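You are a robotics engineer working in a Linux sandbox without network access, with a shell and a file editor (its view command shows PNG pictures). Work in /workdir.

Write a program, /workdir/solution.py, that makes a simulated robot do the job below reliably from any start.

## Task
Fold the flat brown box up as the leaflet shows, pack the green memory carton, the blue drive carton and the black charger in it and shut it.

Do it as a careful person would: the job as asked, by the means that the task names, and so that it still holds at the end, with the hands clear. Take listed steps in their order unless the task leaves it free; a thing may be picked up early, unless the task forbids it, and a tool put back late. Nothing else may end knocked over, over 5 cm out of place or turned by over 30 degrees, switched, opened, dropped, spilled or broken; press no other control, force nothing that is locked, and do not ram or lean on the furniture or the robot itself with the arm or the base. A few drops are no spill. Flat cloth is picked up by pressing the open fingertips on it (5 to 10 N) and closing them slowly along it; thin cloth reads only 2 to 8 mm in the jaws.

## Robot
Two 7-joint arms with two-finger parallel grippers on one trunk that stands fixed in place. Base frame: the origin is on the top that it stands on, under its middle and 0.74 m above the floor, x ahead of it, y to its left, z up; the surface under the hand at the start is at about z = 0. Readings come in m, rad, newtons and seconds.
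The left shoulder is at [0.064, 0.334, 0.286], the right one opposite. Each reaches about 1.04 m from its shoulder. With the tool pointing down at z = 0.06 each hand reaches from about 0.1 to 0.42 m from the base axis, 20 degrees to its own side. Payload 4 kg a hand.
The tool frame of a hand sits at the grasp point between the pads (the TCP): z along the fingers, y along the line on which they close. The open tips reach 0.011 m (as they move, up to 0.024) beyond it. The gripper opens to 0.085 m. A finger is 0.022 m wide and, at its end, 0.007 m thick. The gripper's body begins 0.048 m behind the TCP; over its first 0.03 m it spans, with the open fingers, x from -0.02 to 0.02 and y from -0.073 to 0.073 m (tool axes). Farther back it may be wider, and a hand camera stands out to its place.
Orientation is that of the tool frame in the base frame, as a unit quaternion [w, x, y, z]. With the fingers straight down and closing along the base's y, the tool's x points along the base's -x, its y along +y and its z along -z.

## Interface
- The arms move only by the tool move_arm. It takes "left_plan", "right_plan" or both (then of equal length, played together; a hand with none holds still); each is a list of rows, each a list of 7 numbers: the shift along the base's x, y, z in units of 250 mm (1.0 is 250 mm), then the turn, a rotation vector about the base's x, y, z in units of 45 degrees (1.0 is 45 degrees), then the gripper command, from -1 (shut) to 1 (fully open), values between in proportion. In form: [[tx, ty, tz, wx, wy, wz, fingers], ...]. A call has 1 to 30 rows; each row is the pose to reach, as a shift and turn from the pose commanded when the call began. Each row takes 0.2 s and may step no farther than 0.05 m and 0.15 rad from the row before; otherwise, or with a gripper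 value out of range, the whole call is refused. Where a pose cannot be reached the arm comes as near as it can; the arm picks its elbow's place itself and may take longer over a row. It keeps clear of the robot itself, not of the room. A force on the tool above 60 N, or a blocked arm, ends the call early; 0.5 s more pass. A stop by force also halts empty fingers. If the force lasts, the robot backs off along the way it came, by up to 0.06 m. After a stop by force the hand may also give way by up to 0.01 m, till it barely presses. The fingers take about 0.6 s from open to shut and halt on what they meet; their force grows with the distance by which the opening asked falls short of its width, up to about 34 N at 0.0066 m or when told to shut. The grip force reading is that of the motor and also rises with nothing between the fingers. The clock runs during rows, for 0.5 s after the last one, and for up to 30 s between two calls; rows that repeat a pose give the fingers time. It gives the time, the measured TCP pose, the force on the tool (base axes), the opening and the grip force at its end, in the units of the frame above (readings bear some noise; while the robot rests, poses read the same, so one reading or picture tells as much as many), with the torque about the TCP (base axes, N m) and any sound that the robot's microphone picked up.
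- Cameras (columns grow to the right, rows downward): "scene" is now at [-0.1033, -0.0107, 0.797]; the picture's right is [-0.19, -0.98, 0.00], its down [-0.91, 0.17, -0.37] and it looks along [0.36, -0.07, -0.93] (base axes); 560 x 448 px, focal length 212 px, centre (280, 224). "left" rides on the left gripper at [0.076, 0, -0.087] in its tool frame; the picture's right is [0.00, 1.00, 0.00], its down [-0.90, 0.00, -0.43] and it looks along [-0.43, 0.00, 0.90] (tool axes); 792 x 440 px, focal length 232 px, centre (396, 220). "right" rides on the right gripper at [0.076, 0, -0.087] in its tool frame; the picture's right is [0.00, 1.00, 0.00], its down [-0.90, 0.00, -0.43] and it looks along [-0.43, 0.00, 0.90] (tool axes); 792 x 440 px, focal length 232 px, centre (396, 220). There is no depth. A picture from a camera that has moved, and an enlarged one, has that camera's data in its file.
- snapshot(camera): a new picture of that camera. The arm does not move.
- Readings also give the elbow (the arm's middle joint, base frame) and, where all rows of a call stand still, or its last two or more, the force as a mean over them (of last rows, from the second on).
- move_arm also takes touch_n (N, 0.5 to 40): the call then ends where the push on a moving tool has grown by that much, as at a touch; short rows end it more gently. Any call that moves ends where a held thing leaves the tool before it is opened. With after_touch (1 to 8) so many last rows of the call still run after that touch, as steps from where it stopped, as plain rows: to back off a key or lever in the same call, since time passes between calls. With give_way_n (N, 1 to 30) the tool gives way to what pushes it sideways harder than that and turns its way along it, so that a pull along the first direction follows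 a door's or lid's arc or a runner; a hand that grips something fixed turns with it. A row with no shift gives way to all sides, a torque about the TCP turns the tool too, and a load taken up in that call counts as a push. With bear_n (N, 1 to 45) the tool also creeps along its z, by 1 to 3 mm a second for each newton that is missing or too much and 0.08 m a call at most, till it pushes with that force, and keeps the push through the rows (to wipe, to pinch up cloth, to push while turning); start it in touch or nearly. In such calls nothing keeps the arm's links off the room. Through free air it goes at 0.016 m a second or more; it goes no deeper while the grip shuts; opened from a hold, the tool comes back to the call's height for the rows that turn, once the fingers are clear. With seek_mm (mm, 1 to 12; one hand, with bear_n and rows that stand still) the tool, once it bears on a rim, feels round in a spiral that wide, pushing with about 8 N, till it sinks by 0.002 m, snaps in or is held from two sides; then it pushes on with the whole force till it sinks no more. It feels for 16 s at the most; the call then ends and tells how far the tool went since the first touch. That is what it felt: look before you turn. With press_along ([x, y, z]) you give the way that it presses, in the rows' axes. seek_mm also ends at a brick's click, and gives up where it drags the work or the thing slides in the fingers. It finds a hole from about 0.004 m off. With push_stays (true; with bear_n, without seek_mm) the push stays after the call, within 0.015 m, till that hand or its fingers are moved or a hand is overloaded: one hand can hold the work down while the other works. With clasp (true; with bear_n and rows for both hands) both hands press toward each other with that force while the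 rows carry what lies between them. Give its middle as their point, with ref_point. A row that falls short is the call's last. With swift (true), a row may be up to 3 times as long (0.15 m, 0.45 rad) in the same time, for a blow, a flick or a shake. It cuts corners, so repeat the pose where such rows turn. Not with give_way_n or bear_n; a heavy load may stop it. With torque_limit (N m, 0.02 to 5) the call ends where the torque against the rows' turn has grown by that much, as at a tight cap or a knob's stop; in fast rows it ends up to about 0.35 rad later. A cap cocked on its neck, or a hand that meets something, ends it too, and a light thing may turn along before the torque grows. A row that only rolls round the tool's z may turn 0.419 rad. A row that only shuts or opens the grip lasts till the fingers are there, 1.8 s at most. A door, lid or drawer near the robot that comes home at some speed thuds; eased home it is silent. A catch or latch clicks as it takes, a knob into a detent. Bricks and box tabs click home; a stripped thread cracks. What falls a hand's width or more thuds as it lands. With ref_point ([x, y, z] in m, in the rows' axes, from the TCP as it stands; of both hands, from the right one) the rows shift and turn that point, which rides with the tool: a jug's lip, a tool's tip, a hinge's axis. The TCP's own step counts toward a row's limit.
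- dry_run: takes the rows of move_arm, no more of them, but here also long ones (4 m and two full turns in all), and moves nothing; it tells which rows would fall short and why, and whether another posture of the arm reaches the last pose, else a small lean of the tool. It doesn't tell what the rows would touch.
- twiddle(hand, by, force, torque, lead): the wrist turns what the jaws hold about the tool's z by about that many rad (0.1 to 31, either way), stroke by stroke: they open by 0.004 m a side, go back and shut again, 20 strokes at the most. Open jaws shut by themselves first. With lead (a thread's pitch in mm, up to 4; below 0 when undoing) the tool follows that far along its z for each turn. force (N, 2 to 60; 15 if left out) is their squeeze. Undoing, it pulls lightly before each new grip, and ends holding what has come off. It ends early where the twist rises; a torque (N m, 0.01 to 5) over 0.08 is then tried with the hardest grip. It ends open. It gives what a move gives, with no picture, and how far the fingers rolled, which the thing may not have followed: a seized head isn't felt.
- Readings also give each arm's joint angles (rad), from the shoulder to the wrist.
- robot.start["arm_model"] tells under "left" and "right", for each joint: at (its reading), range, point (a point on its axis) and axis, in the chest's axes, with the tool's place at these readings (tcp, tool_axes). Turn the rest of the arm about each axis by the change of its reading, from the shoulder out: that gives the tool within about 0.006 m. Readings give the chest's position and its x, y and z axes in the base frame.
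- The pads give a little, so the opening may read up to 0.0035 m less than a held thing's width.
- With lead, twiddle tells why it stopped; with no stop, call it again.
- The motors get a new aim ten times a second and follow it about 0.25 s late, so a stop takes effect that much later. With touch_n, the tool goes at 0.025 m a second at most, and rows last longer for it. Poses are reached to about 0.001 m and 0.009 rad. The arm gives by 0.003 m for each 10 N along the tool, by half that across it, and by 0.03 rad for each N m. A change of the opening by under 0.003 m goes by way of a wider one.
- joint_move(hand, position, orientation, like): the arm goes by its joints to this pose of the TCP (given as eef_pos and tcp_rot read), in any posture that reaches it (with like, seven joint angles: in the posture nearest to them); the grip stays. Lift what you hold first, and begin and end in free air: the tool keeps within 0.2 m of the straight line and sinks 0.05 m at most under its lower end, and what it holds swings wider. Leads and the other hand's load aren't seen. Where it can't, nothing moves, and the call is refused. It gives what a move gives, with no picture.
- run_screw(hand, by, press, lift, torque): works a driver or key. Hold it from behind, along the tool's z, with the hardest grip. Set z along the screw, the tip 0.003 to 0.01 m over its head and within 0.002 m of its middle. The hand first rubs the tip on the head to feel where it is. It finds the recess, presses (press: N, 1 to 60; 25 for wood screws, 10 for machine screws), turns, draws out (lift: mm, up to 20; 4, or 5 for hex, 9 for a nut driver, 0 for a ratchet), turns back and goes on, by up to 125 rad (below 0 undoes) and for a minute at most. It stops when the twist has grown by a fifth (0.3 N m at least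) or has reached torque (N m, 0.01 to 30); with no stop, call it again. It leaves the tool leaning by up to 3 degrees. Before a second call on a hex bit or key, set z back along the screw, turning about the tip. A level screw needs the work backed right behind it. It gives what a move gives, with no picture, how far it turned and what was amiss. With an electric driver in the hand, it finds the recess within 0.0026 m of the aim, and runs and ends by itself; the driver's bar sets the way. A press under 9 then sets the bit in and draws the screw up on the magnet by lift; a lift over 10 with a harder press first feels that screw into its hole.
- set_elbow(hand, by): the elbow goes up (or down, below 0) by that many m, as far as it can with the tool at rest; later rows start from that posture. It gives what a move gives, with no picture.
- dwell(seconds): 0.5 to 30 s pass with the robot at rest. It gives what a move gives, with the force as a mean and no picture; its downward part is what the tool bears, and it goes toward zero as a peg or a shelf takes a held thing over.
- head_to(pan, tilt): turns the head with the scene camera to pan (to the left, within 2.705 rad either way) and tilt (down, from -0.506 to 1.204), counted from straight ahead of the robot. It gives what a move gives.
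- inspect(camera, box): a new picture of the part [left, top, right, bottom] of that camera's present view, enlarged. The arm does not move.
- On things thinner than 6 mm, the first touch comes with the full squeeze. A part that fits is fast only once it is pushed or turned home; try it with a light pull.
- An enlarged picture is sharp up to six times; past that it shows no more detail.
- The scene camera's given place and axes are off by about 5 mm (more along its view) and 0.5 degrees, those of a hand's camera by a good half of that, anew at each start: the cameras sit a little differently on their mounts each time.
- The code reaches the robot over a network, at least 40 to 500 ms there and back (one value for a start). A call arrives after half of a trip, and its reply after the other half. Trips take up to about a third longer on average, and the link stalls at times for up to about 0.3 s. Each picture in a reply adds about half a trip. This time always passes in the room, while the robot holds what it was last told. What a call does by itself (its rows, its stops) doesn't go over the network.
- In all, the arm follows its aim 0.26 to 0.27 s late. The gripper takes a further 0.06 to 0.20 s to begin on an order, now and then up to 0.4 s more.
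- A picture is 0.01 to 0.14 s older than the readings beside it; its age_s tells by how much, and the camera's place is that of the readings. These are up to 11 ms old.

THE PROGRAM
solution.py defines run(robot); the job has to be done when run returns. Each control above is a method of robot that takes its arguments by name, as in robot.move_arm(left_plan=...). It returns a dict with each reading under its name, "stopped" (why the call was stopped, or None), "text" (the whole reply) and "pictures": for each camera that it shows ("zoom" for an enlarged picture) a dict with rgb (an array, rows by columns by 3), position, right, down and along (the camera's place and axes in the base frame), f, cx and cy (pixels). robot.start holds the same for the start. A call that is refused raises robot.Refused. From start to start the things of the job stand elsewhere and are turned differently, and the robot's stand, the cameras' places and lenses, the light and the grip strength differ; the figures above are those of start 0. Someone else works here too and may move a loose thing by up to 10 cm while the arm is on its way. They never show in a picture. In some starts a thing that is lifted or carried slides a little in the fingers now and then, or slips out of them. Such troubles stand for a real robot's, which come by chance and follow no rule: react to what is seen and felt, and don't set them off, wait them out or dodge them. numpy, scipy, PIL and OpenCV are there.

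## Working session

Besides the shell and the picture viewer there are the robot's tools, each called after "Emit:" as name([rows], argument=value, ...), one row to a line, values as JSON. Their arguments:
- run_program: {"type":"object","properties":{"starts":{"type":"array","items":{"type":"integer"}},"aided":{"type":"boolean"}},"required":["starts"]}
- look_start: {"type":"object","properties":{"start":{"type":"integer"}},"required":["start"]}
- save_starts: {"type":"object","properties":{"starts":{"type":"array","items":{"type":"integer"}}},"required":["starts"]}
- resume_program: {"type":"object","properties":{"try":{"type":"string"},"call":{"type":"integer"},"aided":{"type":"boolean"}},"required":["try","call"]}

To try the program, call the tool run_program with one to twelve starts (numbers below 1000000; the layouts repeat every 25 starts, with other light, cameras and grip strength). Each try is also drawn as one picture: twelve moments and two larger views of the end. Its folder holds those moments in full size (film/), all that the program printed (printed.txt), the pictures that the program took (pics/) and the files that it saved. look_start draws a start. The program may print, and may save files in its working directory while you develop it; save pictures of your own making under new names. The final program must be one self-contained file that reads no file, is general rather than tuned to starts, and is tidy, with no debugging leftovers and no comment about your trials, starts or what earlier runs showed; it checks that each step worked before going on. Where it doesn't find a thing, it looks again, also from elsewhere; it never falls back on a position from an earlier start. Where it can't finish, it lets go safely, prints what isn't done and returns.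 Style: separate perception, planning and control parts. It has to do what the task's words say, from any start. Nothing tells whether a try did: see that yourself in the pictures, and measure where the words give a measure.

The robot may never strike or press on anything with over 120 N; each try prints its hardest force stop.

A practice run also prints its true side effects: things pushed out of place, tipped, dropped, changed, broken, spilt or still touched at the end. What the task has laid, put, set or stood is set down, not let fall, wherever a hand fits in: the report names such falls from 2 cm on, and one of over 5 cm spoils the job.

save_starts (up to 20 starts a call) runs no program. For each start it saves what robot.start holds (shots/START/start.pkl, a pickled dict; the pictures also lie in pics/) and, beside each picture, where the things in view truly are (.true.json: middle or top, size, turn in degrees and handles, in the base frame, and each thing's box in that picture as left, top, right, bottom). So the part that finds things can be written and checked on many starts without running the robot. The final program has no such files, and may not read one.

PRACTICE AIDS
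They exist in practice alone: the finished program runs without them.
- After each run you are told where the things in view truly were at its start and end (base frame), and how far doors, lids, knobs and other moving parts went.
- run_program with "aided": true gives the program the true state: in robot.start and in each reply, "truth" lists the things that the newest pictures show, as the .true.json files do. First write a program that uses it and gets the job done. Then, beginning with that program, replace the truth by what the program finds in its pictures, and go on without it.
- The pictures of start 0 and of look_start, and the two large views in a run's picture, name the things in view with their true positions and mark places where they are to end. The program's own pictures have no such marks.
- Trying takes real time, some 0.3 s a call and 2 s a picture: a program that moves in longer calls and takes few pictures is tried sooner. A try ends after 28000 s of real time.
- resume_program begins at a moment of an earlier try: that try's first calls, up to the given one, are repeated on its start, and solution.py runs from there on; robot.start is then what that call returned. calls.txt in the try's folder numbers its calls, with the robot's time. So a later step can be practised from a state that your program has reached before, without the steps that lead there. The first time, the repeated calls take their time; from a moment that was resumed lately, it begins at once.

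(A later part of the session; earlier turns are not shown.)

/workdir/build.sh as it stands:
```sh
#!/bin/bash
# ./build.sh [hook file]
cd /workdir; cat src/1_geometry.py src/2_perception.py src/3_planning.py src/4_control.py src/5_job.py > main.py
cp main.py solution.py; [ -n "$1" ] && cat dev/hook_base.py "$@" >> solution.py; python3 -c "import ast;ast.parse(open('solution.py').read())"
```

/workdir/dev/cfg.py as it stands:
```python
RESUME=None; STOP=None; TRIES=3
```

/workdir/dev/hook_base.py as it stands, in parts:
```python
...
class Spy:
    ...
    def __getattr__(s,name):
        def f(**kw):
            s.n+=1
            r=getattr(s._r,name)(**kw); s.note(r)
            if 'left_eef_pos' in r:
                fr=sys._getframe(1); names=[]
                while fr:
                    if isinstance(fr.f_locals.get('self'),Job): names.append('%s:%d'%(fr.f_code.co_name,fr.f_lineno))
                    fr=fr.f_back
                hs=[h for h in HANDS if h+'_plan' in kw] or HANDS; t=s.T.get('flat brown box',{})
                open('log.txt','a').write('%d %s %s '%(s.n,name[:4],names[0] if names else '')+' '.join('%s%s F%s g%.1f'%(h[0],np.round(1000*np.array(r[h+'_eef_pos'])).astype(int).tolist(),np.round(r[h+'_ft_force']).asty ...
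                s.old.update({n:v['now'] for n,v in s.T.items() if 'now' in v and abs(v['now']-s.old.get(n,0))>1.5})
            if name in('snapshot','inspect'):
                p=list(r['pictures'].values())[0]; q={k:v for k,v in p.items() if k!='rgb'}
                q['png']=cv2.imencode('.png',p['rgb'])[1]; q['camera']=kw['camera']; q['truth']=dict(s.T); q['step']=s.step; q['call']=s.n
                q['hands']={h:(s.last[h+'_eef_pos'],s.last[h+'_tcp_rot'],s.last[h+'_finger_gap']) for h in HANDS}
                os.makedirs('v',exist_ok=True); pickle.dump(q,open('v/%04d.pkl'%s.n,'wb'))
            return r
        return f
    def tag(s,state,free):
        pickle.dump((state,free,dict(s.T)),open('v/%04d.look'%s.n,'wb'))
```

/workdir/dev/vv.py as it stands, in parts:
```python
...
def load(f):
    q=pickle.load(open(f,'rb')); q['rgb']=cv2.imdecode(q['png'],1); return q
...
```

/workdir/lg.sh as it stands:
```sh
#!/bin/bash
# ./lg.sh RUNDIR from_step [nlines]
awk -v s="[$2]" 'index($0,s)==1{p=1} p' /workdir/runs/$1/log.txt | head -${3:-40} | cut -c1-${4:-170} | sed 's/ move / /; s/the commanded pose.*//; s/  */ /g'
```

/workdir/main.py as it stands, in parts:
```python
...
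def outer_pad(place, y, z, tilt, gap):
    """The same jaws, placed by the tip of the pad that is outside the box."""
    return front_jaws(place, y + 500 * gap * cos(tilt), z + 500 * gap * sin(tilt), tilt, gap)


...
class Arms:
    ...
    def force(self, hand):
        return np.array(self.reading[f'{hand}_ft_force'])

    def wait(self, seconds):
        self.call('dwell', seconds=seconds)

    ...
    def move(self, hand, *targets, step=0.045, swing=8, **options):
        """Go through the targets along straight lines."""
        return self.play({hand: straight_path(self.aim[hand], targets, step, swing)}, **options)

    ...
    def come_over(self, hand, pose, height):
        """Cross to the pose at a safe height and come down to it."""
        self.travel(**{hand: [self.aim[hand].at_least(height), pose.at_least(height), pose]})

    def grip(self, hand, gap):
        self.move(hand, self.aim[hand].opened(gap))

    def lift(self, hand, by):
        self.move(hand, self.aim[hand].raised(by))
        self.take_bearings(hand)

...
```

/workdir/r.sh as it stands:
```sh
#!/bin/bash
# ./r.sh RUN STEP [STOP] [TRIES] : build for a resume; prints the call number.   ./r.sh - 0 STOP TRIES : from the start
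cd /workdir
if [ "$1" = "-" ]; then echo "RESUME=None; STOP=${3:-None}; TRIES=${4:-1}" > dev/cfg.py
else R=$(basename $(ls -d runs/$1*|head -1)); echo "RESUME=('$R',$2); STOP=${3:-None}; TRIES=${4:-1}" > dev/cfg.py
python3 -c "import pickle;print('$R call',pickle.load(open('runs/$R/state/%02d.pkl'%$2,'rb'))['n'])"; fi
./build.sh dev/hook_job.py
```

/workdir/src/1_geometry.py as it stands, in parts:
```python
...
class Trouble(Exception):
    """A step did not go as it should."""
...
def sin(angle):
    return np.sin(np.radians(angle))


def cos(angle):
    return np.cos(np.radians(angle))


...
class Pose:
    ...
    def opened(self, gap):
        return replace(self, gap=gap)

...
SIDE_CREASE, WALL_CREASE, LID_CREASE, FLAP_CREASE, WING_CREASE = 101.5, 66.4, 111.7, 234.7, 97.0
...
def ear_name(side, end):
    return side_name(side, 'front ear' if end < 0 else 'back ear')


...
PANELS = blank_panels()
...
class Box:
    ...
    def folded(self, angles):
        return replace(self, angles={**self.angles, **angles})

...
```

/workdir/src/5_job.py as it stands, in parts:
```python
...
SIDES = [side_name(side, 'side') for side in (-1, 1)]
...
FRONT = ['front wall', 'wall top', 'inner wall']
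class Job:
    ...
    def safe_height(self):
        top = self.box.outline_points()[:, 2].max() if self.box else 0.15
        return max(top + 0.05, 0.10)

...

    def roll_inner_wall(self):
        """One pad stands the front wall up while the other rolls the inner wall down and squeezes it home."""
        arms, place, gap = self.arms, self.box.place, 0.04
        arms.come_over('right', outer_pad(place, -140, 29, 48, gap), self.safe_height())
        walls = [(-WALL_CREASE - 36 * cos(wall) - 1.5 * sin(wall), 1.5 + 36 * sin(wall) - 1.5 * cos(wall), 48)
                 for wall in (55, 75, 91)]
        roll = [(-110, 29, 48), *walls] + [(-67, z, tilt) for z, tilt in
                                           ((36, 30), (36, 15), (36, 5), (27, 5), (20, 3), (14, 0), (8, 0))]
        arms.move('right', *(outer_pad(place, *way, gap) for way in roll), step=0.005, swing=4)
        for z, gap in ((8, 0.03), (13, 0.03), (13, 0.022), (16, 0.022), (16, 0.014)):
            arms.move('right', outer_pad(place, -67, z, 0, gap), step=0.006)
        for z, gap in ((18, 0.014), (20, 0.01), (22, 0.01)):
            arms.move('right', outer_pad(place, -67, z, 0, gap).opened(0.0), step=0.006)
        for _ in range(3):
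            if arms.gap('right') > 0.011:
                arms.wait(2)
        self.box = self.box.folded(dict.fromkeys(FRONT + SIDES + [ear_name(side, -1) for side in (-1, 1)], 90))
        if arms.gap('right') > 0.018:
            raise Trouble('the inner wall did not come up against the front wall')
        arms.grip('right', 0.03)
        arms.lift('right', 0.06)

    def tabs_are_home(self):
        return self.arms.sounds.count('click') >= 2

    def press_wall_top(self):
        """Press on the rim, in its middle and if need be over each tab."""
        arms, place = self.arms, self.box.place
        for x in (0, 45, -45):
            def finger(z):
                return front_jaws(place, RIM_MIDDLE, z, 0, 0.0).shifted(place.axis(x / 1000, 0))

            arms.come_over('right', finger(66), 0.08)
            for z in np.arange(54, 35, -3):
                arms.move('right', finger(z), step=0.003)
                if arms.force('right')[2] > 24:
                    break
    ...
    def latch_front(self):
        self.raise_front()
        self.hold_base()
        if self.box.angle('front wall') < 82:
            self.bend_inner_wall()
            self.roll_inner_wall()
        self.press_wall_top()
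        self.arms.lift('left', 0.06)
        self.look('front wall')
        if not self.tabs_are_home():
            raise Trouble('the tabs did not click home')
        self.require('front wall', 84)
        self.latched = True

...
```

```bash
cd /workdir; ls runs | tail -30; ls dev
```

```text
041_start7
042_start7
043_start7
044_start7
045_start7
046_start7
047_start7
048_start7
049_start0
049_start1
049_start2
049_start3
049_start4
049_start8
050_start1
051_start1
052_start1
053_start7
054_start7
055_start7
056_start7
057_start7
058_start0
058_start3
058_start7
059_start7
060_start1
060_start20
060_start3
060_start7
__pycache__
cfg.py
exp_front4.py
exp_roll1.py
exp_tuck.py
hook_base.py
hook_elbow.py
hook_job.py
hook_roll.py
hook_survey.py
lib.py
looks.py
main_060.py
maps.py
mont.py
ops.py
rect.py
vv.py
```

```bash
cd /workdir && for s in 7 1 3 20; do echo "=== $s"; ./lg.sh 060_start$s 10 75 190 | grep -v "travel\|come_over" | head -62; done
```

```text
=== 7
[10] #226 t429 r375 roll the inner wall over and latch it
227 hold:1559 l[278,-2,43] F[0,1,0] g0.3 | [0.242, -0.041] 0.0 
228 hold:1559 l[279,-2,29] F[0,0,1] g0.3 stopped in row 7 (left hand): the force on the tool changed by as much | [0.242, -0.041] 0.0 
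229 hold:1559 l[279,-2,29] F[-1,2,13] g0.3 | [0.242, -0.041] 0.0 
232 bend_inner_wall:1674 r[247,-202,86] F[0,0,0] g0.0 | [0.242, -0.041] 0.0 
233 bend_inner_wall:1675 r[247,-144,91] F[0,-1,-1] g0.0 | [0.242, -0.041] 0.0 iw=1 wt=26 fw=64
234 bend_inner_wall:1677 r[249,-98,70] F[-2,3,18] g0.0 | [0.242, -0.041] 0.0 lfe=102 iw=9 wt=94 ls=92 fw=88 rfe=101 rs=92
235 dwel bend_inner_wall:1678 l[279,-2,28] F[0,5,35] g0.3 r[249,-98,70] F[-1,2,18] g0.0 | [0.242, -0.041] 0.0 
236 bend_inner_wall:1679 r[248,-196,119] F[0,0,0] g0.0 | [0.242, -0.041] 0.0 lfe=87 iw=2 wt=54 ls=81 fw=53 rfe=85 rs=82
237 roll_inner_wall:1684 r[246,-184,58] F[0,0,0] g40.1 | [0.242, -0.041] 0.0 
238 roll_inner_wall:1689 r[248,-90,59] F[2,-5,10] g42.3 | [0.242, -0.042] 0.0 lfe=97 iw=12 wt=94 ls=91 fw=91 rfe=97 rs=91
239 roll_inner_wall:1689 r[247,-89,35] F[-1,-6,11] g44.9 | [0.242, -0.042] 0.0 lfe=93 iw=46 wt=99 rfe=93
240 roll_inner_wall:1691 r[247,-93,35] F[-1,-3,10] g37.2 | [0.242, -0.042] 0.0 iw=56
241 roll_inner_wall:1691 r[248,-94,37] F[2,-3,1] g31.2 | [0.242, -0.042] 0.0 iw=54
242 roll_inner_wall:1691 r[248,-97,38] F[0,-1,3] g24.4 | [0.242, -0.042] 0.0 lfe=90 iw=57 rfe=90
243 roll_inner_wall:1691 r[248,-97,38] F[2,-1,-7] g24.4 | [0.242, -0.042] 0.0 
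244 roll_inner_wall:1691 r[248,-100,38] F[0,3,-5] g22.0 | [0.241, -0.042] 0.0 iw=67 wt=93 ls=90 fw=89
245 roll_inner_wall:1693 r[248,-100,40] F[1,1,-4] g20.0 | [0.241, -0.042] 0.0 iw=76 wt=87 rs=89
246 roll_inner_wall:1693 r[247,-101,41] F[1,3,-8] g18.7 | [0.241, -0.042] 0.0 iw=81 wt=84
247 roll_inner_wall:1693 r[248,-104,43] F[2,-3,-7] g10.8 | [0.241, -0.042] 0.0 iw=107 wt=70 bw=2
248 roll_inner_wall:1700 r[248,-104,43] F[0,0,0] g30.6 | [0.241, -0.042] 0.0 iw=101 wt=78
249 roll_inner_wall:1701 r[246,-103,104] F[-1,0,0] g30.6 | [0.241, -0.042] 0.0 
250 press_wall_top:1713 r[249,-103,90] F[-1,0,1] g0.1 | [0.241, -0.042] 0.0 
251 press_wall_top:1715 r[249,-105,78] F[0,0,0] g0.1 | [0.241, -0.042] 0.0 wt=80
252 press_wall_top:1715 r[249,-105,76] F[0,0,0] g0.1 | [0.241, -0.042] 0.0 iw=99
253 press_wall_top:1715 r[249,-104,74] F[0,0,5] g0.1 click, click | [0.241, -0.042] 0.0 
254 press_wall_top:1715 r[249,-104,74] F[-2,1,13] g0.1 | [0.241, -0.042] 0.0 
255 press_wall_top:1715 r[249,-104,74] F[-2,-1,18] g0.1 | [0.241, -0.042] 0.0 iw=98 wt=82
256 press_wall_top:1715 r[249,-104,74] F[-4,0,26] g0.1 | [0.241, -0.042] 0.0 iw=94 wt=85
257 press_wall_top:1718 r[248,-105,103] F[0,0,0] g0.1 | [0.241, -0.042] 0.0 
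258 latch_front:1729 l[278,-2,76] F[0,0,0] g0.3 | [0.241, -0.041] 0.0 bw=0
259 look:1337 l[361,270,210] F[0,-1,0] g0.3 r[361,-272,209] F[0,0,0] g0.1 | [0.241, -0.041] 0.0 
 #262 look (241,-42,0.1) err 0.4,-1.0,0.1 fw 90/89
263 dwel l[361,270,211] F[0,0,0] g0.3 r[361,-272,209] F[-1,0,0] g0.1 | [0.241, -0.041] 0.0 
[11] #263 t490 r427 fold up the back wall
264 slide_by_pinch:1516 r[248,-104,106] F[0,-1,0] g39.5 | [0.241, -0.041] 0.0 
267 slide_by_pinch:1518 r[249,-104,46] F[0,-1,0] g39.5 | [0.241, -0.041] 0.0 
268 slide_by_pinch:1520 r[249,-104,46] F[0,0,0] g9.3 | [0.242, -0.041] 0.0 
269 slide_by_pinch:1521 r[257,-183,46] F[0,0,0] g9.3 | [0.249, -0.119] 0.0 
270 slide_by_pinch:1522 r[257,-183,45] F[0,0,-1] g39.5 | [0.249, -0.119] 0.0 
271 slide_by_pinch:1523 r[258,-182,106] F[0,1,0] g39.5 | [0.249, -0.119] 0.0 
272 look:1337 r[361,-270,210] F[-1,0,0] g0.0 | [0.249, -0.119] 0.0 
 #275 look (249,-120,0.1) err 0.2,-0.7,0.1
276 hold:1559 l[173,93,38] F[1,-1,-1] g0.3 | [0.249, -0.119] 0.0 
277 hold:1559 l[173,92,27] F[0,-1,1] g0.3 stopped in row 6 (left hand): the force on the tool changed by as much | [0.249, -0.119] 0.0 
278 hold:1559 l[174,92,26] F[-3,2,17] g0.3 | [0.249, -0.119] 0.0 
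281 pinch_tray:1738 r[351,-184,72] F[0,0,1] g40.0 | [0.249, -0.119] 0.0 
282 pinch_tray:1739 r[350,-134,40] F[0,0,0] g40.0 | [0.249, -0.119] 0.0 
283 pinch_tray:1740 r[350,-134,40] F[0,-1,1] g2.9 | [0.249, -0.119] 0.0 
284 fold_back_wall:1758 r[351,-9,82] F[1,-5,4] g3.0 | [0.25, -0.05] 0.0 rbe=90 lbe=90 l=2
285 dwel fold_back_wall:1759 l[173,92,26] F[-1,2,26] g0.3 r[351,-9,82] F[2,-4,5] g3.0 | [0.25, -0.05] 0.0 
286 fold_back_wall:1760 r[351,-74,90] F[3,1,0] g2.7 | [0.25, -0.095] 0.0 rbe=87 lbe=86 bw=50 l=0
287 release_tray:1743 r[350,-76,89] F[0,0,1] g40.0 | [0.25, -0.099] 0.0 bw=46
288 release_tray:1744 r[351,-81,145] F[0,0,0] g40.0 | [0.25, -0.099] 0.0 
289 fold_back_wall:1762 l[173,92,77] F[0,-1,-1] g0.3 | [0.25, -0.099] 0.0 
290 look:1337 l[361,270,210] F[0,0,-1] g0.3 r[359,-270,210] F[0,0,1] g0.0 | [0.25, -0.099] 0.0 
 #293 look (249,-119,-0.1) bw 45/46 tilt 46
294 dwel l[361,270,209] F[-1,0,1] g0.3 r[360,-270,210] F[-1,0,0] g0.0 | [0.25, -0.099] 0.0 
[12] #294 t547 r481 fold the right lid wing
295 hold:1559 l[210,84,40] F[0,0,0] g0.3 | [0.25, -0.099] 0.0 
296 hold:1559 l[210,86,28] F[0,0,1] g0.3 stopped in row 6 (left hand): the force on the tool changed by as much | [0.25, -0.099] 0.0 
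297 hold:1559 l[210,86,28] F[-1,2,16] g0.3 | [0.25, -0.099] 0.0 
=== 1
[10] #272 t616 r580 roll the inner wall over and latch it
273 hold:1559 r[281,4,43] F[0,0,0] g0.0 | [0.245, 0.04] -180.0 
274 hold:1559 r[284,4,29] F[0,0,2] g0.0 stopped in row 7 (right hand): the force on the tool changed by as muc | [0.245, 0.04] -180.0 
275 hold:1559 r[284,4,29] F[-1,-2,15] g0.0 | [0.245, 0.04] -180.0 
278 bend_inner_wall:1674 l[252,202,84] F[0,0,0] g0.0 | [0.245, 0.04] -180.0 
279 bend_inner_wall:1675 l[251,147,93] F[-1,0,0] g0.0 | [0.245, 0.04] -180.0 fw=65 wt=9 iw=14
280 bend_inner_wall:1677 l[252,101,71] F[-2,0,12] g0.0 | [0.245, 0.04] -180.0 rs=89 ls=89 rfe=90 lfe=90 fw=85 wt=82 iw=32
281 dwel bend_inner_wall:1678 l[252,101,70] F[-1,1,10] g0.0 r[284,4,28] F[-2,-4,34] g0.0 | [0.246, 0.04] -180.0 wt=87 iw=30
282 bend_inner_wall:1679 l[251,196,120] F[1,0,0] g0.0 | [0.246, 0.04] -180.0 rs=81 ls=80 rfe=87 lfe=84 fw=53 wt=48 iw=15
283 roll_inner_wall:1684 l[249,186,59] F[0,0,0] g40.1 | [0.246, 0.04] -180.0 
284 roll_inner_wall:1689 l[253,90,62] F[2,2,5] g41.0 | [0.246, 0.04] -180.0 rs=88 ls=88 rfe=97 lfe=97 fw=91 wt=74 iw=33
285 roll_inner_wall:1689 l[252,88,32] F[0,1,4] g41.0 | [0.246, 0.041] -180.0 rs=90 ls=90 rfe=92 lfe=91 wt=96 iw=35
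286 roll_inner_wall:1691 l[252,94,31] F[1,-3,0] g30.9 stopped in row 1 (left hand): the held thing left the tool; the comman | [0.246, 0.041] -180.0 rfe=90 lfe=90 fw=88 wt=94 iw=58
287 roll_inner_wall:1691 l[252,94,31] F[-1,-3,-1] g30.9 | [0.246, 0.041] -180.0 
288 roll_inner_wall:1691 l[252,96,35] F[-2,0,-2] g27.9 | [0.246, 0.041] -180.0 iw=60
289 roll_inner_wall:1691 l[254,97,36] F[0,-2,2] g26.0 | [0.246, 0.041] -180.0 wt=87 iw=69
290 roll_inner_wall:1691 l[253,98,38] F[1,-3,-1] g22.4 | [0.246, 0.041] -180.0 wt=89
291 roll_inner_wall:1691 l[253,101,38] F[2,-6,-2] g18.8 | [0.246, 0.041] -180.0 wt=83 iw=82
292 roll_inner_wall:1693 l[253,104,40] F[3,1,-4] g9.1 | [0.246, 0.041] -180.0 rs=88 ls=88 fw=90 wt=71 iw=109
293 roll_inner_wall:1693 l[253,104,40] F[3,-3,-4] g9.1 | [0.246, 0.041] -180.0 
294 roll_inner_wall:1693 l[253,105,40] F[1,-4,-10] g9.1 | [0.246, 0.041] -180.0 
295 roll_inner_wall:1700 l[253,105,40] F[0,0,0] g30.5 | [0.246, 0.041] -180.0 wt=74 iw=105
296 roll_inner_wall:1701 l[252,106,105] F[0,1,0] g30.5 | [0.246, 0.041] -180.0 
297 press_wall_top:1713 l[252,104,89] F[1,0,0] g0.1 | [0.246, 0.041] -180.0 
298 press_wall_top:1715 l[253,105,77] F[0,0,0] g0.1 | [0.246, 0.041] -180.0 
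299 press_wall_top:1715 l[254,105,75] F[0,0,2] g0.1 | [0.246, 0.041] -180.0 wt=76 iw=103
300 press_wall_top:1715 l[254,105,74] F[-2,0,9] g0.1 click, click | [0.246, 0.041] -180.0 wt=81 iw=98
301 press_wall_top:1715 l[254,105,74] F[-3,-1,16] g0.1 | [0.246, 0.041] -180.0 
302 press_wall_top:1715 l[254,105,74] F[-2,0,24] g0.1 | [0.246, 0.041] -180.0 wt=83 iw=96
303 press_wall_top:1715 l[254,104,74] F[-4,0,30] g0.1 | [0.246, 0.041] -180.0 wt=86 iw=93
304 press_wall_top:1718 l[254,104,101] F[1,-1,0] g0.1 | [0.246, 0.041] -180.0 
305 latch_front:1729 r[283,4,76] F[0,1,1] g0.0 | [0.246, 0.04] -180.0 
306 look:1337 l[360,271,211] F[0,-1,0] g0.1 r[362,-272,211] F[0,0,0] g0.0 | [0.246, 0.04] -180.0 
 #309 look (246,-41,-0.3) err 0.1,-1.2,-0.3 fw 89/89
310 dwel l[360,271,211] F[-1,0,1] g0.1 r[362,-272,211] F[0,0,0] g0.0 | [0.246, 0.04] -180.0 
[11] #310 t685 r639 fold up the back wall
311 slide_by_pinch:1516 l[251,104,105] F[0,-1,0] g40.0 | [0.246, 0.04] -180.0 
314 slide_by_pinch:1518 l[254,105,46] F[0,0,0] g40.0 | [0.246, 0.04] -180.0 
315 slide_by_pinch:1520 l[254,105,45] F[0,-1,0] g9.6 | [0.246, 0.041] -180.0 
316 slide_by_pinch:1521 l[259,184,46] F[-1,1,0] g9.6 | [0.251, 0.12] -180.0 
317 slide_by_pinch:1522 l[259,184,46] F[0,0,0] g40.4 | [0.251, 0.121] 180.0 
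318 slide_by_pinch:1523 l[258,183,108] F[0,0,0] g40.4 | [0.251, 0.121] 180.0 
319 look:1337 l[360,272,210] F[0,-1,1] g0.1 | [0.251, 0.121] 180.0 
 #322 look (251,-122,-0.1) err -0.1,-1.0,-0.1
323 hold:1559 r[176,-87,37] F[0,0,-1] g0.0 | [0.251, 0.121] 180.0 
324 hold:1559 r[176,-91,27] F[0,0,1] g0.0 stopped in row 6 (right hand): the force on the tool changed by as muc | [0.251, 0.121] 180.0 
325 hold:1559 r[176,-91,26] F[-1,-2,16] g0.0 | [0.251, 0.121] 180.0 
328 pinch_tray:1738 l[352,185,73] F[0,1,0] g40.2 | [0.251, 0.121] 180.0 
329 pinch_tray:1739 l[354,137,40] F[0,0,-1] g40.2 | [0.251, 0.121] 180.0 
330 pinch_tray:1740 l[354,137,40] F[-3,0,0] g2.5 | [0.252, 0.121] 180.0 
331 fold_back_wall:1758 l[354,9,84] F[-1,3,10] g2.5 | [0.252, 0.051] 179.0 lbe=91
332 dwel fold_back_wall:1759 l[354,9,84] F[-2,3,10] g2.5 r[176,-90,26] F[0,-3,26] g0.0 | [0.252, 0.051] 179.0 rbe=94 lbe=93
333 fold_back_wall:1760 l[355,77,90] F[1,-1,2] g2.5 | [0.253, 0.097] 179.0 rbe=90 bw=50 lbe=87
334 release_tray:1743 l[354,79,88] F[1,-1,0] g39.9 | [0.253, 0.1] 179.0 bw=46
335 release_tray:1744 l[353,83,144] F[0,1,0] g39.9 | [0.253, 0.1] 179.0 
336 fold_back_wall:1762 r[176,-91,78] F[0,0,0] g0.0 | [0.253, 0.1] 179.0 
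337 look:1337 l[359,270,212] F[0,0,0] g0.0 r[360,-269,209] F[-1,0,0] g0.0 | [0.253, 0.1] 179.0 
 #340 look (253,-122,0.4) bw 46/46 tilt 46
341 dwel l[359,270,212] F[0,0,1] g0.0 r[360,-269,209] F[0,0,-1] g0.0 | [0.253, 0.1] 179.0 
[12] #341 t748 r703 fold the right lid wing
342 hold:1559 r[212,-84,41] F[-1,0,0] g0.0 | [0.253, 0.1] 179.0 
343 hold:1559 r[212,-82,28] F[0,0,2] g0.0 stopped in row 7 (right hand): the force on the tool changed by as muc | [0.253, 0.1] 179.0 
=== 3
[10] #244 t503 r457 roll the inner wall over and latch it
245 hold:1559 l[278,-1,42] F[0,0,1] g0.0 | [0.241, -0.037] -1.0 
246 hold:1559 l[281,0,29] F[0,0,1] g0.0 stopped in row 6 (left hand): the force on the tool changed by as much | [0.241, -0.037] -1.0 
247 hold:1559 l[281,0,29] F[-2,2,15] g0.0 | [0.241, -0.037] -1.0 
250 bend_inner_wall:1674 r[245,-201,85] F[0,0,-1] g0.2 | [0.241, -0.037] -1.0 
251 bend_inner_wall:1675 r[245,-140,90] F[0,-1,0] g0.2 | [0.241, -0.037] -1.0 iw=1 wt=27 fw=64
252 bend_inner_wall:1677 r[247,-93,70] F[1,2,13] g0.2 | [0.241, -0.037] -1.0 rfe=100 iw=9 wt=93 fw=87 rs=91 lfe=104 ls=92
253 dwel bend_inner_wall:1678 l[281,0,28] F[-3,3,33] g0.0 r[247,-93,70] F[0,2,13] g0.2 | [0.241, -0.037] -1.0 
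254 bend_inner_wall:1679 r[246,-189,118] F[0,0,0] g0.2 | [0.241, -0.037] -1.0 rfe=82 iw=2 wt=53 fw=53 rs=83 lfe=87 ls=81
255 roll_inner_wall:1684 r[243,-177,57] F[0,0,0] g40.0 | [0.241, -0.038] -1.0 
256 roll_inner_wall:1689 r[249,-87,56] F[1,-2,5] g41.3 | [0.241, -0.038] -1.0 rfe=93 iw=12 wt=98 fw=91 rs=90 lfe=93 ls=90
257 roll_inner_wall:1689 r[249,-87,54] F[0,-1,3] g40.8 stopped in row 3 (right hand): the held thing left the tool; the comma | [0.241, -0.038] -1.0 iw=16
258 roll_inner_wall:1689 r[248,-85,30] F[-1,-2,2] g43.6 | [0.241, -0.038] -1.0 rfe=90 iw=31 fw=88 lfe=90
259 roll_inner_wall:1691 r[248,-92,30] F[1,-6,0] g28.4 | [0.241, -0.038] -1.0 iw=78 wt=75 rs=88 ls=88
260 roll_inner_wall:1691 r[248,-92,32] F[1,-5,-7] g28.4 | [0.241, -0.038] -1.0 
261 roll_inner_wall:1691 r[248,-95,32] F[1,-3,-7] g21.1 | [0.241, -0.037] -1.0 iw=82 wt=83
262 roll_inner_wall:1691 r[248,-95,35] F[0,-2,-9] g21.1 | [0.241, -0.037] -1.0 bw=2
263 roll_inner_wall:1691 r[247,-101,35] F[0,-2,-2] g10.8 | [0.241, -0.038] -1.0 iw=108 wt=70 fw=90
264 roll_inner_wall:1693 r[247,-101,38] F[-1,-6,0] g9.3 | [0.241, -0.038] -1.0 iw=110
265 roll_inner_wall:1693 r[247,-101,39] F[-1,-2,-4] g9.3 | [0.241, -0.038] -1.0 
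266 roll_inner_wall:1693 r[247,-101,40] F[-3,-2,-11] g9.3 | [0.241, -0.038] -1.0 
267 roll_inner_wall:1700 r[247,-101,41] F[0,0,-1] g30.0 | [0.241, -0.038] -1.0 
268 roll_inner_wall:1701 r[248,-100,105] F[0,1,1] g30.0 | [0.241, -0.038] -1.0 
269 press_wall_top:1713 r[248,-101,90] F[0,1,0] g0.4 | [0.241, -0.038] -1.0 
270 press_wall_top:1715 r[246,-101,77] F[0,1,-1] g0.4 | [0.241, -0.038] -1.0 
271 press_wall_top:1715 r[246,-100,76] F[0,-2,7] g0.4 | [0.241, -0.038] -1.0 
272 press_wall_top:1715 r[246,-100,75] F[-1,-3,16] g0.4 | [0.241, -0.038] -1.0 
273 press_wall_top:1715 r[246,-100,75] F[-1,-4,25] g0.4 | [0.241, -0.038] -1.0 iw=108
274 press_wall_top:1718 r[246,-101,104] F[-1,0,0] g0.4 | [0.241, -0.038] -1.0 
275 press_wall_top:1713 r[295,-102,87] F[0,0,-1] g0.4 | [0.241, -0.038] -1.0 
276 press_wall_top:1715 r[291,-101,81] F[0,0,0] g0.4 | [0.241, -0.038] -1.0 
277 press_wall_top:1715 r[291,-100,79] F[0,1,0] g0.4 | [0.241, -0.038] -1.0 
278 press_wall_top:1715 r[290,-100,76] F[0,0,0] g0.4 | [0.241, -0.038] -1.0 
279 press_wall_top:1715 r[290,-100,75] F[-2,0,7] g0.4 | [0.241, -0.038] -1.0 
280 press_wall_top:1715 r[290,-100,75] F[-2,-2,14] g0.4 | [0.241, -0.038] -1.0 
281 press_wall_top:1715 r[291,-100,75] F[-3,-3,22] g0.4 | [0.241, -0.038] -1.0 
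282 press_wall_top:1715 r[291,-100,75] F[-3,-4,30] g0.4 | [0.241, -0.038] -1.0 
283 press_wall_top:1718 r[289,-101,103] F[0,0,-1] g0.4 | [0.241, -0.038] -1.0 
284 press_wall_top:1713 r[200,-101,92] F[0,0,0] g0.4 | [0.241, -0.038] -1.0 
285 press_wall_top:1715 r[206,-99,76] F[0,1,0] g0.4 | [0.241, -0.038] -1.0 
286 press_wall_top:1715 r[206,-99,75] F[-2,1,10] g0.4 | [0.241, -0.038] -1.0 
287 press_wall_top:1715 r[206,-98,75] F[-1,0,19] g0.4 | [0.241, -0.038] -1.0 
288 press_wall_top:1715 r[206,-98,75] F[-2,-1,24] g0.4 | [0.241, -0.038] -1.0 
289 press_wall_top:1718 r[206,-100,105] F[0,-1,-1] g0.4 | [0.241, -0.038] -1.0 
290 latch_front:1729 l[282,0,77] F[0,0,0] g0.0 | [0.241, -0.038] -1.0 bw=0
291 look:1337 l[358,269,208] F[1,0,-1] g0.0 r[358,-267,212] F[0,0,0] g0.4 | [0.241, -0.038] -1.0 
 #294 look (242,-38,-1.1) err 0.9,0.1,-0.1 fw 89/90 wt 90/70 iw 90/107
 #297 look (242,-38,-1.1) err 1.0,0.2,-0.1 fw 89/90 wt 128/70 iw 58/107
298 hold:1559 l[285,1,41] F[-1,0,0] g0.0 | [0.241, -0.038] -1.0 
299 hold:1559 l[280,1,29] F[0,1,2] g0.0 stopped in row 6 (left hand): the force on the tool changed by as much | [0.241, -0.037] -1.0 
300 hold:1559 l[280,1,29] F[0,1,14] g0.0 | [0.241, -0.037] -1.0 
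303 press_wall_top:1713 r[246,-97,91] F[0,1,0] g0.4 | [0.241, -0.038] -1.0 
304 press_wall_top:1715 r[249,-104,76] F[0,0,0] g0.4 | [0.241, -0.038] -1.0 
305 press_wall_top:1715 r[249,-104,75] F[-1,-1,7] g0.4 | [0.241, -0.038] -1.0 
306 press_wall_top:1715 r[249,-104,75] F[-2,-1,13] g0.4 | [0.241, -0.038] -1.0 
307 press_wall_top:1715 r[249,-104,74] F[-2,-1,21] g0.4 | [0.241, -0.038] -1.0 iw=106
308 press_wall_top:1715 r[250,-104,74] F[-3,-2,30] g0.4 | [0.241, -0.038] -1.0 
309 press_wall_top:1718 r[249,-107,104] F[0,0,1] g0.4 | [0.241, -0.038] -1.0 
310 press_wall_top:1713 r[292,-100,86] F[0,-1,-1] g0.4 | [0.241, -0.038] -1.0 
311 press_wall_top:1715 r[293,-101,79] F[-1,0,0] g0.4 | [0.241, -0.038] -1.0 
312 press_wall_top:1715 r[294,-101,77] F[0,1,0] g0.4 | [0.241, -0.038] -1.0 
313 press_wall_top:1715 r[294,-101,76] F[0,-1,1] g0.4 | [0.241, -0.038] -1.0 
=== 20
[10] #218 t428 r382 roll the inner wall over and latch it
219 hold:1559 r[283,2,42] F[-1,0,0] g0.0 | [0.241, 0.039] 180.0 
220 hold:1559 r[280,0,29] F[-1,-1,1] g0.0 stopped in row 7 (right hand): the force on the tool changed by as muc | [0.241, 0.039] 180.0 
221 hold:1559 r[280,0,29] F[-1,-3,14] g0.0 | [0.241, 0.039] 180.0 
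224 bend_inner_wall:1674 l[250,199,85] F[0,0,0] g0.3 | [0.241, 0.039] 180.0 
225 bend_inner_wall:1675 l[248,145,92] F[0,0,-1] g0.3 | [0.241, 0.039] 180.0 fw=63 wt=26 iw=1
226 bend_inner_wall:1677 l[249,98,70] F[1,-1,13] g0.3 | [0.241, 0.039] 180.0 ls=91 rs=92 rfe=97 fw=88 lfe=96 wt=96 iw=8
227 dwel bend_inner_wall:1678 l[249,99,70] F[1,-1,13] g0.3 r[280,0,28] F[-3,-7,33] g0.0 | [0.241, 0.039] 180.0 
228 bend_inner_wall:1679 l[248,195,119] F[0,0,0] g0.3 | [0.241, 0.04] 180.0 ls=82 rs=83 rfe=86 fw=52 lfe=86 wt=55 iw=2
229 roll_inner_wall:1684 l[243,185,60] F[0,0,1] g39.8 | [0.242, 0.04] 180.0 
230 roll_inner_wall:1689 l[251,89,61] F[2,5,5] g41.2 | [0.242, 0.04] 180.0 ls=91 rs=91 rfe=98 fw=91 lfe=98 wt=93 iw=11
231 roll_inner_wall:1689 l[251,87,31] F[0,0,0] g41.9 stopped in row 8 (left hand): the held thing left the tool; the comman | [0.242, 0.04] 180.0 rfe=90 lfe=90 wt=96 iw=36
232 roll_inner_wall:1689 l[251,87,31] F[1,2,2] g41.9 | [0.242, 0.04] 180.0 
233 roll_inner_wall:1691 l[251,91,30] F[1,-2,0] g38.9 | [0.242, 0.04] 180.0 ls=89 rs=89 fw=86 wt=82 iw=58
234 roll_inner_wall:1691 l[250,93,32] F[1,2,-5] g30.0 stopped in row 1 (left hand): the held thing left the tool; the comman | [0.242, 0.04] 180.0 fw=89 wt=79 iw=73
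235 roll_inner_wall:1691 l[249,92,37] F[0,2,1] g30.7 | [0.241, 0.039] -179.0 wt=88 iw=61
236 roll_inner_wall:1691 l[249,96,38] F[1,2,-1] g21.6 | [0.241, 0.039] -179.0 wt=89 iw=71
237 roll_inner_wall:1691 l[249,96,41] F[0,2,2] g22.0 | [0.241, 0.039] -179.0 wt=92 iw=67
238 roll_inner_wall:1691 l[249,98,41] F[-1,-3,-1] g19.7 | [0.241, 0.039] -179.0 wt=88 iw=74
239 roll_inner_wall:1693 l[249,98,42] F[1,-3,-6] g19.7 | [0.241, 0.039] -179.0 
240 roll_inner_wall:1693 l[250,99,43] F[0,-5,-8] g18.5 | [0.241, 0.04] -180.0 wt=84 iw=80
241 roll_inner_wall:1693 l[250,100,45] F[1,-4,-8] g16.5 | [0.241, 0.04] -180.0 bw=2 wt=79 iw=89
242 dwel roll_inner_wall:1696 l[250,101,45] F[2,-2,-8] g15.7 r[281,2,29] F[-2,-3,35] g0.0 | [0.241, 0.04] -180.0 wt=77 iw=92
243 dwel roll_inner_wall:1696 l[249,101,46] F[2,-2,-7] g15.2 r[281,2,29] F[-1,-3,35] g0.0 | [0.241, 0.041] -179.0 wt=75 iw=94
244 dwel roll_inner_wall:1696 l[249,101,46] F[2,-1,-8] g14.5 r[281,2,29] F[-2,-3,36] g0.0 | [0.241, 0.041] -179.0 iw=97
245 roll_inner_wall:1700 l[249,101,47] F[-2,-1,2] g30.8 | [0.241, 0.041] -179.0 fw=87 wt=74 iw=78
246 roll_inner_wall:1701 l[249,101,109] F[0,0,0] g30.4 | [0.241, 0.041] -179.0 ls=83 rs=83 rfe=87 fw=53 lfe=85 wt=56 iw=55
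247 press_wall_top:1713 l[250,103,89] F[0,0,0] g0.0 | [0.241, 0.041] -179.0 
248 press_wall_top:1715 l[248,102,77] F[0,0,5] g0.0 | [0.241, 0.041] -179.0 ls=86 rs=86 rfe=88 lfe=87 iw=59
249 press_wall_top:1715 l[248,101,74] F[1,0,4] g0.0 | [0.241, 0.041] -179.0 ls=90 rs=89 wt=60 iw=61
250 press_wall_top:1715 l[248,102,74] F[-1,-1,11] g0.0 | [0.241, 0.041] -179.0 
251 press_wall_top:1715 l[248,102,73] F[-2,0,17] g0.0 | [0.241, 0.041] -179.0 
252 press_wall_top:1715 l[248,102,73] F[-3,0,25] g0.0 | [0.241, 0.041] -179.0 
253 press_wall_top:1718 l[249,101,104] F[0,0,-1] g0.0 | [0.241, 0.041] -179.0 ls=82 rs=83 rfe=87 wt=56 iw=55
254 press_wall_top:1713 l[294,105,89] F[0,0,0] g0.0 | [0.242, 0.041] -179.0 
255 press_wall_top:1715 l[294,102,78] F[0,0,5] g0.0 | [0.242, 0.041] -179.0 ls=85 rs=85 rfe=88 lfe=89 iw=59
256 press_wall_top:1715 l[294,100,75] F[1,-1,4] g0.0 | [0.242, 0.041] -179.0 ls=88 rs=88 rfe=90 lfe=90 wt=59 iw=60
257 press_wall_top:1715 l[294,100,74] F[1,1,8] g0.0 | [0.242, 0.041] -179.0 ls=90 rs=90
258 press_wall_top:1715 l[294,100,74] F[-1,0,16] g0.0 | [0.242, 0.041] -179.0 
259 press_wall_top:1715 l[294,100,74] F[-2,0,23] g0.0 | [0.242, 0.041] -179.0 
260 press_wall_top:1715 l[294,100,73] F[-2,0,29] g0.0 | [0.242, 0.041] -179.0 iw=64
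261 press_wall_top:1718 l[292,100,102] F[0,0,0] g0.0 | [0.242, 0.041] -179.0 ls=82 rs=83 rfe=87 lfe=87 wt=56 iw=55
262 press_wall_top:1713 l[206,103,92] F[1,0,0] g0.0 | [0.242, 0.041] -179.0 
263 press_wall_top:1715 l[203,103,76] F[1,-1,5] g0.0 | [0.242, 0.041] -179.0 ls=87 rs=88 wt=59 iw=60
264 press_wall_top:1715 l[203,104,74] F[1,-1,8] g0.0 | [0.242, 0.041] -179.0 ls=90 rs=90 rfe=88 fw=50 lfe=89 wt=61 iw=62
265 press_wall_top:1715 l[203,104,73] F[0,0,17] g0.0 | [0.242, 0.041] -179.0 
266 press_wall_top:1715 l[203,104,73] F[0,1,24] g0.0 | [0.242, 0.041] -179.0 
267 press_wall_top:1718 l[201,102,104] F[0,-1,1] g0.0 | [0.242, 0.041] -179.0 ls=82 rs=83 rfe=87 lfe=86 wt=56 iw=56
268 latch_front:1729 r[280,-1,74] F[0,1,0] g0.0 | [0.241, 0.039] -179.0 bw=0
269 look:1337 l[360,271,211] F[0,-1,0] g0.0 r[358,-268,209] F[-1,0,-1] g0.0 | [0.241, 0.039] -179.0 
 #272 look (241,-40,-0.5) err 0.4,-1.1,0.5 fw 48/50 wt 90/56 iw 90/56
 #275 look (241,-40,-0.5) err 0.5,-0.6,0.5 fw 47/50 wt 65/56 iw 47/56
276 hold:1559 r[279,-2,43] F[0,0,0] g0.0 | [0.241, 0.039] -179.0 
277 hold:1559 r[282,0,29] F[-1,1,1] g0.0 stopped in row 7 (right hand): the force on the tool changed by as muc | [0.241, 0.039] -180.0 
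278 hold:1559 r[282,0,29] F[-1,-2,14] g0.0 | [0.241, 0.039] -180.0 
281 bend_inner_wall:1674 l[247,199,86] F[-1,0,0] g0.0 | [0.241, 0.039] -180.0 
282 bend_inner_wall:1675 l[247,145,89] F[1,0,0] g0.0 | [0.241, 0.04] -180.0 
283 bend_inner_wall:1677 l[247,100,69] F[-1,-3,14] g0.0 | [0.241, 0.04] -179.0 ls=90 rs=90 fw=40 wt=61 iw=64
284 dwel bend_inner_wall:1678 l[247,100,69] F[-1,-2,15] g0.0 r[282,1,28] F[-3,-5,34] g0.0 | [0.241, 0.04] -179.0 
285 bend_inner_wall:1679 l[246,195,119] F[0,1,0] g0.0 | [0.241, 0.04] -179.0 ls=82 rs=83 fw=41 wt=45 iw=46
286 roll_inner_wall:1684 l[243,184,58] F[0,0,0] g39.8 | [0.241, 0.04] -179.0 
287 roll_inner_wall:1689 l[247,89,59] F[-3,2,3] g40.9 | [0.242, 0.04] -179.0 ls=84 rfe=94 fw=91 lfe=94 wt=50 iw=65
```

View /workdir/start0/pics/000_scene.png

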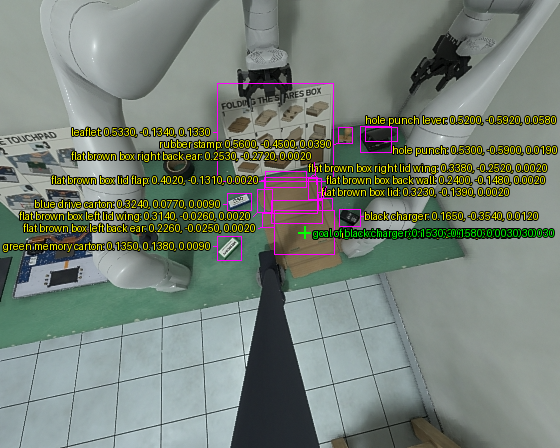

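```bash
cd /workdir && cat > /tmp/a.py <<'E'
import pickle,glob,numpy as np,sys
s=lambda a:np.sin(np.radians(a)); c=lambda a:np.cos(np.radians(a))
for run,rng in (('060_start3',(285,460)),('060_start20',(265,420)),('060_start7',(255,280)),('060_start1',(300,325))):
    for f in sorted(glob.glob(f'runs/{run}/v/*.pkl')):
        n=int(f[-8:-4])
        if not rng[0]<=n<=rng[1]: continue
        q=pickle.load(open(f,'rb'))
        if q['camera']!='scene': continue
        T=q['truth']; g=lambda k:T[k]['now']
        fw,wt,iw=g('front wall'),g('wall top'),g('inner wall')
        y=-66.4-45.3*c(fw)-7.1*c(fw+wt); z=1.5+45.3*s(fw)+7.1*s(fw+wt)
        L=46.2
        print(run,n,fw,wt,iw,'tip %.1f %.1f'%(y-L*c(fw+wt+iw),z+L*s(fw+wt+iw)),[g(k) for k in('left side','right side','left front ear','right front ear')])
print({k:v for k,v in T.items() if k in('inner wall','wall top','flat brown box')})
E
python3 /tmp/a.py
```

```text
060_start3 292 89.6 70.1 106.9 tip -57.3 3.1 [88.3, 88.3, 89.6, 89.6]
060_start3 295 89.6 70.1 106.9 tip -57.3 3.1 [88.3, 88.3, 89.6, 89.6]
060_start3 301 89.6 70.1 106.9 tip -57.3 3.1 [88.3, 88.3, 89.6, 89.6]
060_start3 326 89.5 70.3 105.6 tip -56.4 3.2 [88.2, 88.2, 89.6, 89.6]
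060_start3 329 89.5 70.3 105.6 tip -56.4 3.2 [88.2, 88.2, 89.6, 89.6]
060_start3 335 89.5 70.2 105.6 tip -56.4 3.2 [88.2, 88.2, 89.6, 89.6]
060_start3 360 89.4 70.2 104.6 tip -55.6 3.3 [88.2, 88.2, 89.6, 89.6]
060_start20 270 50.3 56.4 55.5 tip -49.3 57.3 [81.9, 82.6, 86.3, 86.5]
060_start20 273 50.3 56.4 55.5 tip -49.3 57.3 [81.9, 82.6, 86.3, 86.5]
060_start20 279 50.3 56.4 55.5 tip -49.3 57.3 [81.9, 82.6, 86.3, 86.5]
060_start20 304 52.6 45.0 55.6 tip -51.7 65.4 [81.6, 82.6, 86.1, 86.5]
060_start20 310 52.6 45.0 55.6 tip -51.7 65.4 [81.6, 82.6, 86.1, 86.5]
060_start7 260 89.3 85.8 93.2 tip -58.5 1.2 [89.0, 89.0, 89.6, 89.6]
060_start7 265 89.3 85.8 93.2 tip -58.5 1.2 [89.0, 89.0, 89.6, 89.6]
060_start7 273 89.4 85.9 93.2 tip -58.6 1.2 [89.0, 89.0, 89.6, 89.6]
060_start7 279 89.4 85.9 93.2 tip -58.6 1.2 [89.0, 89.0, 89.6, 89.6]
060_start1 307 89.3 86.7 92.3 tip -58.5 1.1 [89.0, 89.0, 89.6, 89.6]
060_start1 312 89.3 86.7 92.3 tip -58.5 1.1 [89.0, 89.0, 89.6, 89.6]
060_start1 320 89.4 85.8 93.2 tip -58.5 1.2 [89.0, 89.0, 89.6, 89.6]
{'flat brown box': {'name': 'flat brown box', 'centre': [0.251, 0.121, 0.002], 'size': [0.203, 0.133, 0.003], 'yaw': 180.0, 'tilt': 0, 'foot_top_z': [0.0, 0.003]}, 'wall top': {'name': 'flat brown box wall top', 'centre': [0.251, 0.184, 0.047], 'moves': 'turns', 'axis': [1.0, 0.0, 0.0], 'pivot': [0.251, 0.188, 0.047], 'now': 85.8, 'shut_open': [90.0, 0.0]}, 'inner wall': {'name': 'flat brown box inner wall', 'centre': [0.251, 0.181, 0.025], 'handles': [[0.251, 0.18, 0.011]], 'moves': 'turns', 'axis': [1.0, 0.0, 0.0], 'pivot': [0.251, 0.181, 0.047], 'now': 93.2, 'shut_open': [90.0, 0.0]}}
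```

```bash
cd /workdir && python3 - <<'E'
import re
p='dev/hook_base.py'; s=open(p).read()
s=s.replace("""for n,v in s.T.items() if 'now' in v and n in PANELS and abs(v['now']-s.old.get(n,0))>1.5)+'\\n')""","""for n,v in s.T.items() if 'now' in v and n in PANELS and abs(v['now']-s.old.get(n,0))>1.5 and not(s.step[:4]=='roll' and n in FRONT))+s.tab(r,hs)+'\\n')""")
s=s.replace("    def tag(s,","""    def tab(s,r,hs):
        if s.step[:4]!='roll' or 'wall top' not in s.T: return ''
        fw,wt,iw=[s.T[k]['now'] for k in FRONT]
        return ' <%.1f %.1f %.1f tab %.1f,%.1f> ff%.0f'%(fw,wt,iw,-66.4-45.3*cos(fw)-7.1*cos(fw+wt)-46.2*cos(fw+wt+iw),1.5+45.3*sin(fw)+7.1*sin(fw+wt)+46.2*sin(fw+wt+iw),max(r[h+'_finger_force'] for h in hs))
    def tag(s,""")
open(p,'w').write(s)

p='src/5_job.py'; s=open(p).read()
a=s.index("    def roll_inner_wall(self):"); b=s.index("    def tabs_are_home(self):")
s=s[:a]+'''    def roll_inner_wall(self):
        """One pad stands the front wall up while the other rolls the inner wall down."""
        arms, place, gap = self.arms, self.box.place, 0.04
        arms.come_over('right', outer_pad(place, -140, 29, 48, gap), self.safe_height())
        walls = [(-WALL_CREASE - 36 * cos(wall) - 1.5 * sin(wall), 1.5 + 36 * sin(wall) - 1.5 * cos(wall), 48)
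                 for wall in (55, 75, 91)]
        roll = [(-110, 29, 48), *walls] + [(-67, z, tilt) for z, tilt in
                                           ((36, 30), (36, 15), (36, 5), (27, 5), (20, 3), (14, 0), (8, 0))]
        arms.move('right', *(outer_pad(place, *way, gap) for way in roll), step=0.005, swing=4)
        self.box = self.box.folded(dict.fromkeys(FRONT + SIDES + [ear_name(side, -1) for side in (-1, 1)], 90))

    def squeeze_front(self):
        """Squeeze the two walls together. Pulling up and rocking lets the tabs slide over the base to their slots;
        pushing down then dips them in, so that they stay when the fingers open."""
        arms, place = self.arms, self.box.place

        def squeezing(z, gap, tilt=0):
            return outer_pad(place, -67, z, tilt, gap).opened(0.0)

        for z, gap in ((8, 0.03), (13, 0.03), (13, 0.022), (16, 0.022), (16, 0.014)):
            arms.move('right', outer_pad(place, -67, z, 0, gap), step=0.006)
        for z, gap in ((18, 0.014), (20, 0.01), (22, 0.01)):
            arms.move('right', squeezing(z, gap), step=0.006)
        for _ in range(5):
            if arms.gap('right') > 0.0105:
                arms.move('right', *(squeezing(22, 0.01, tilt) for tilt in (-7, 5, 0)), swing=3)
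        if arms.gap('right') > 0.012:
            raise Trouble('the inner wall did not come up against the front wall')
        for z in range(16, 0, -2):
            if arms.force('right')[2] < 16:
                arms.move('right', squeezing(z, 0.01), step=0.003)
        arms.wait(2)
        arms.grip('right', 0.03)
        arms.lift('right', 0.06)

'''+s[b:]
s=s.replace('''            self.roll_inner_wall()
        self.press_wall_top()
''','''            self.roll_inner_wall()
        else:
            self.arms.come_over('right', outer_pad(self.box.place, -75, 12, 0, 0.036), self.safe_height())
        self.squeeze_front()
        self.press_wall_top()
''')
open(p,'w').write(s)
E
./r.sh 060_start20 10 11 2
```

```text
060_start20 call 218
```

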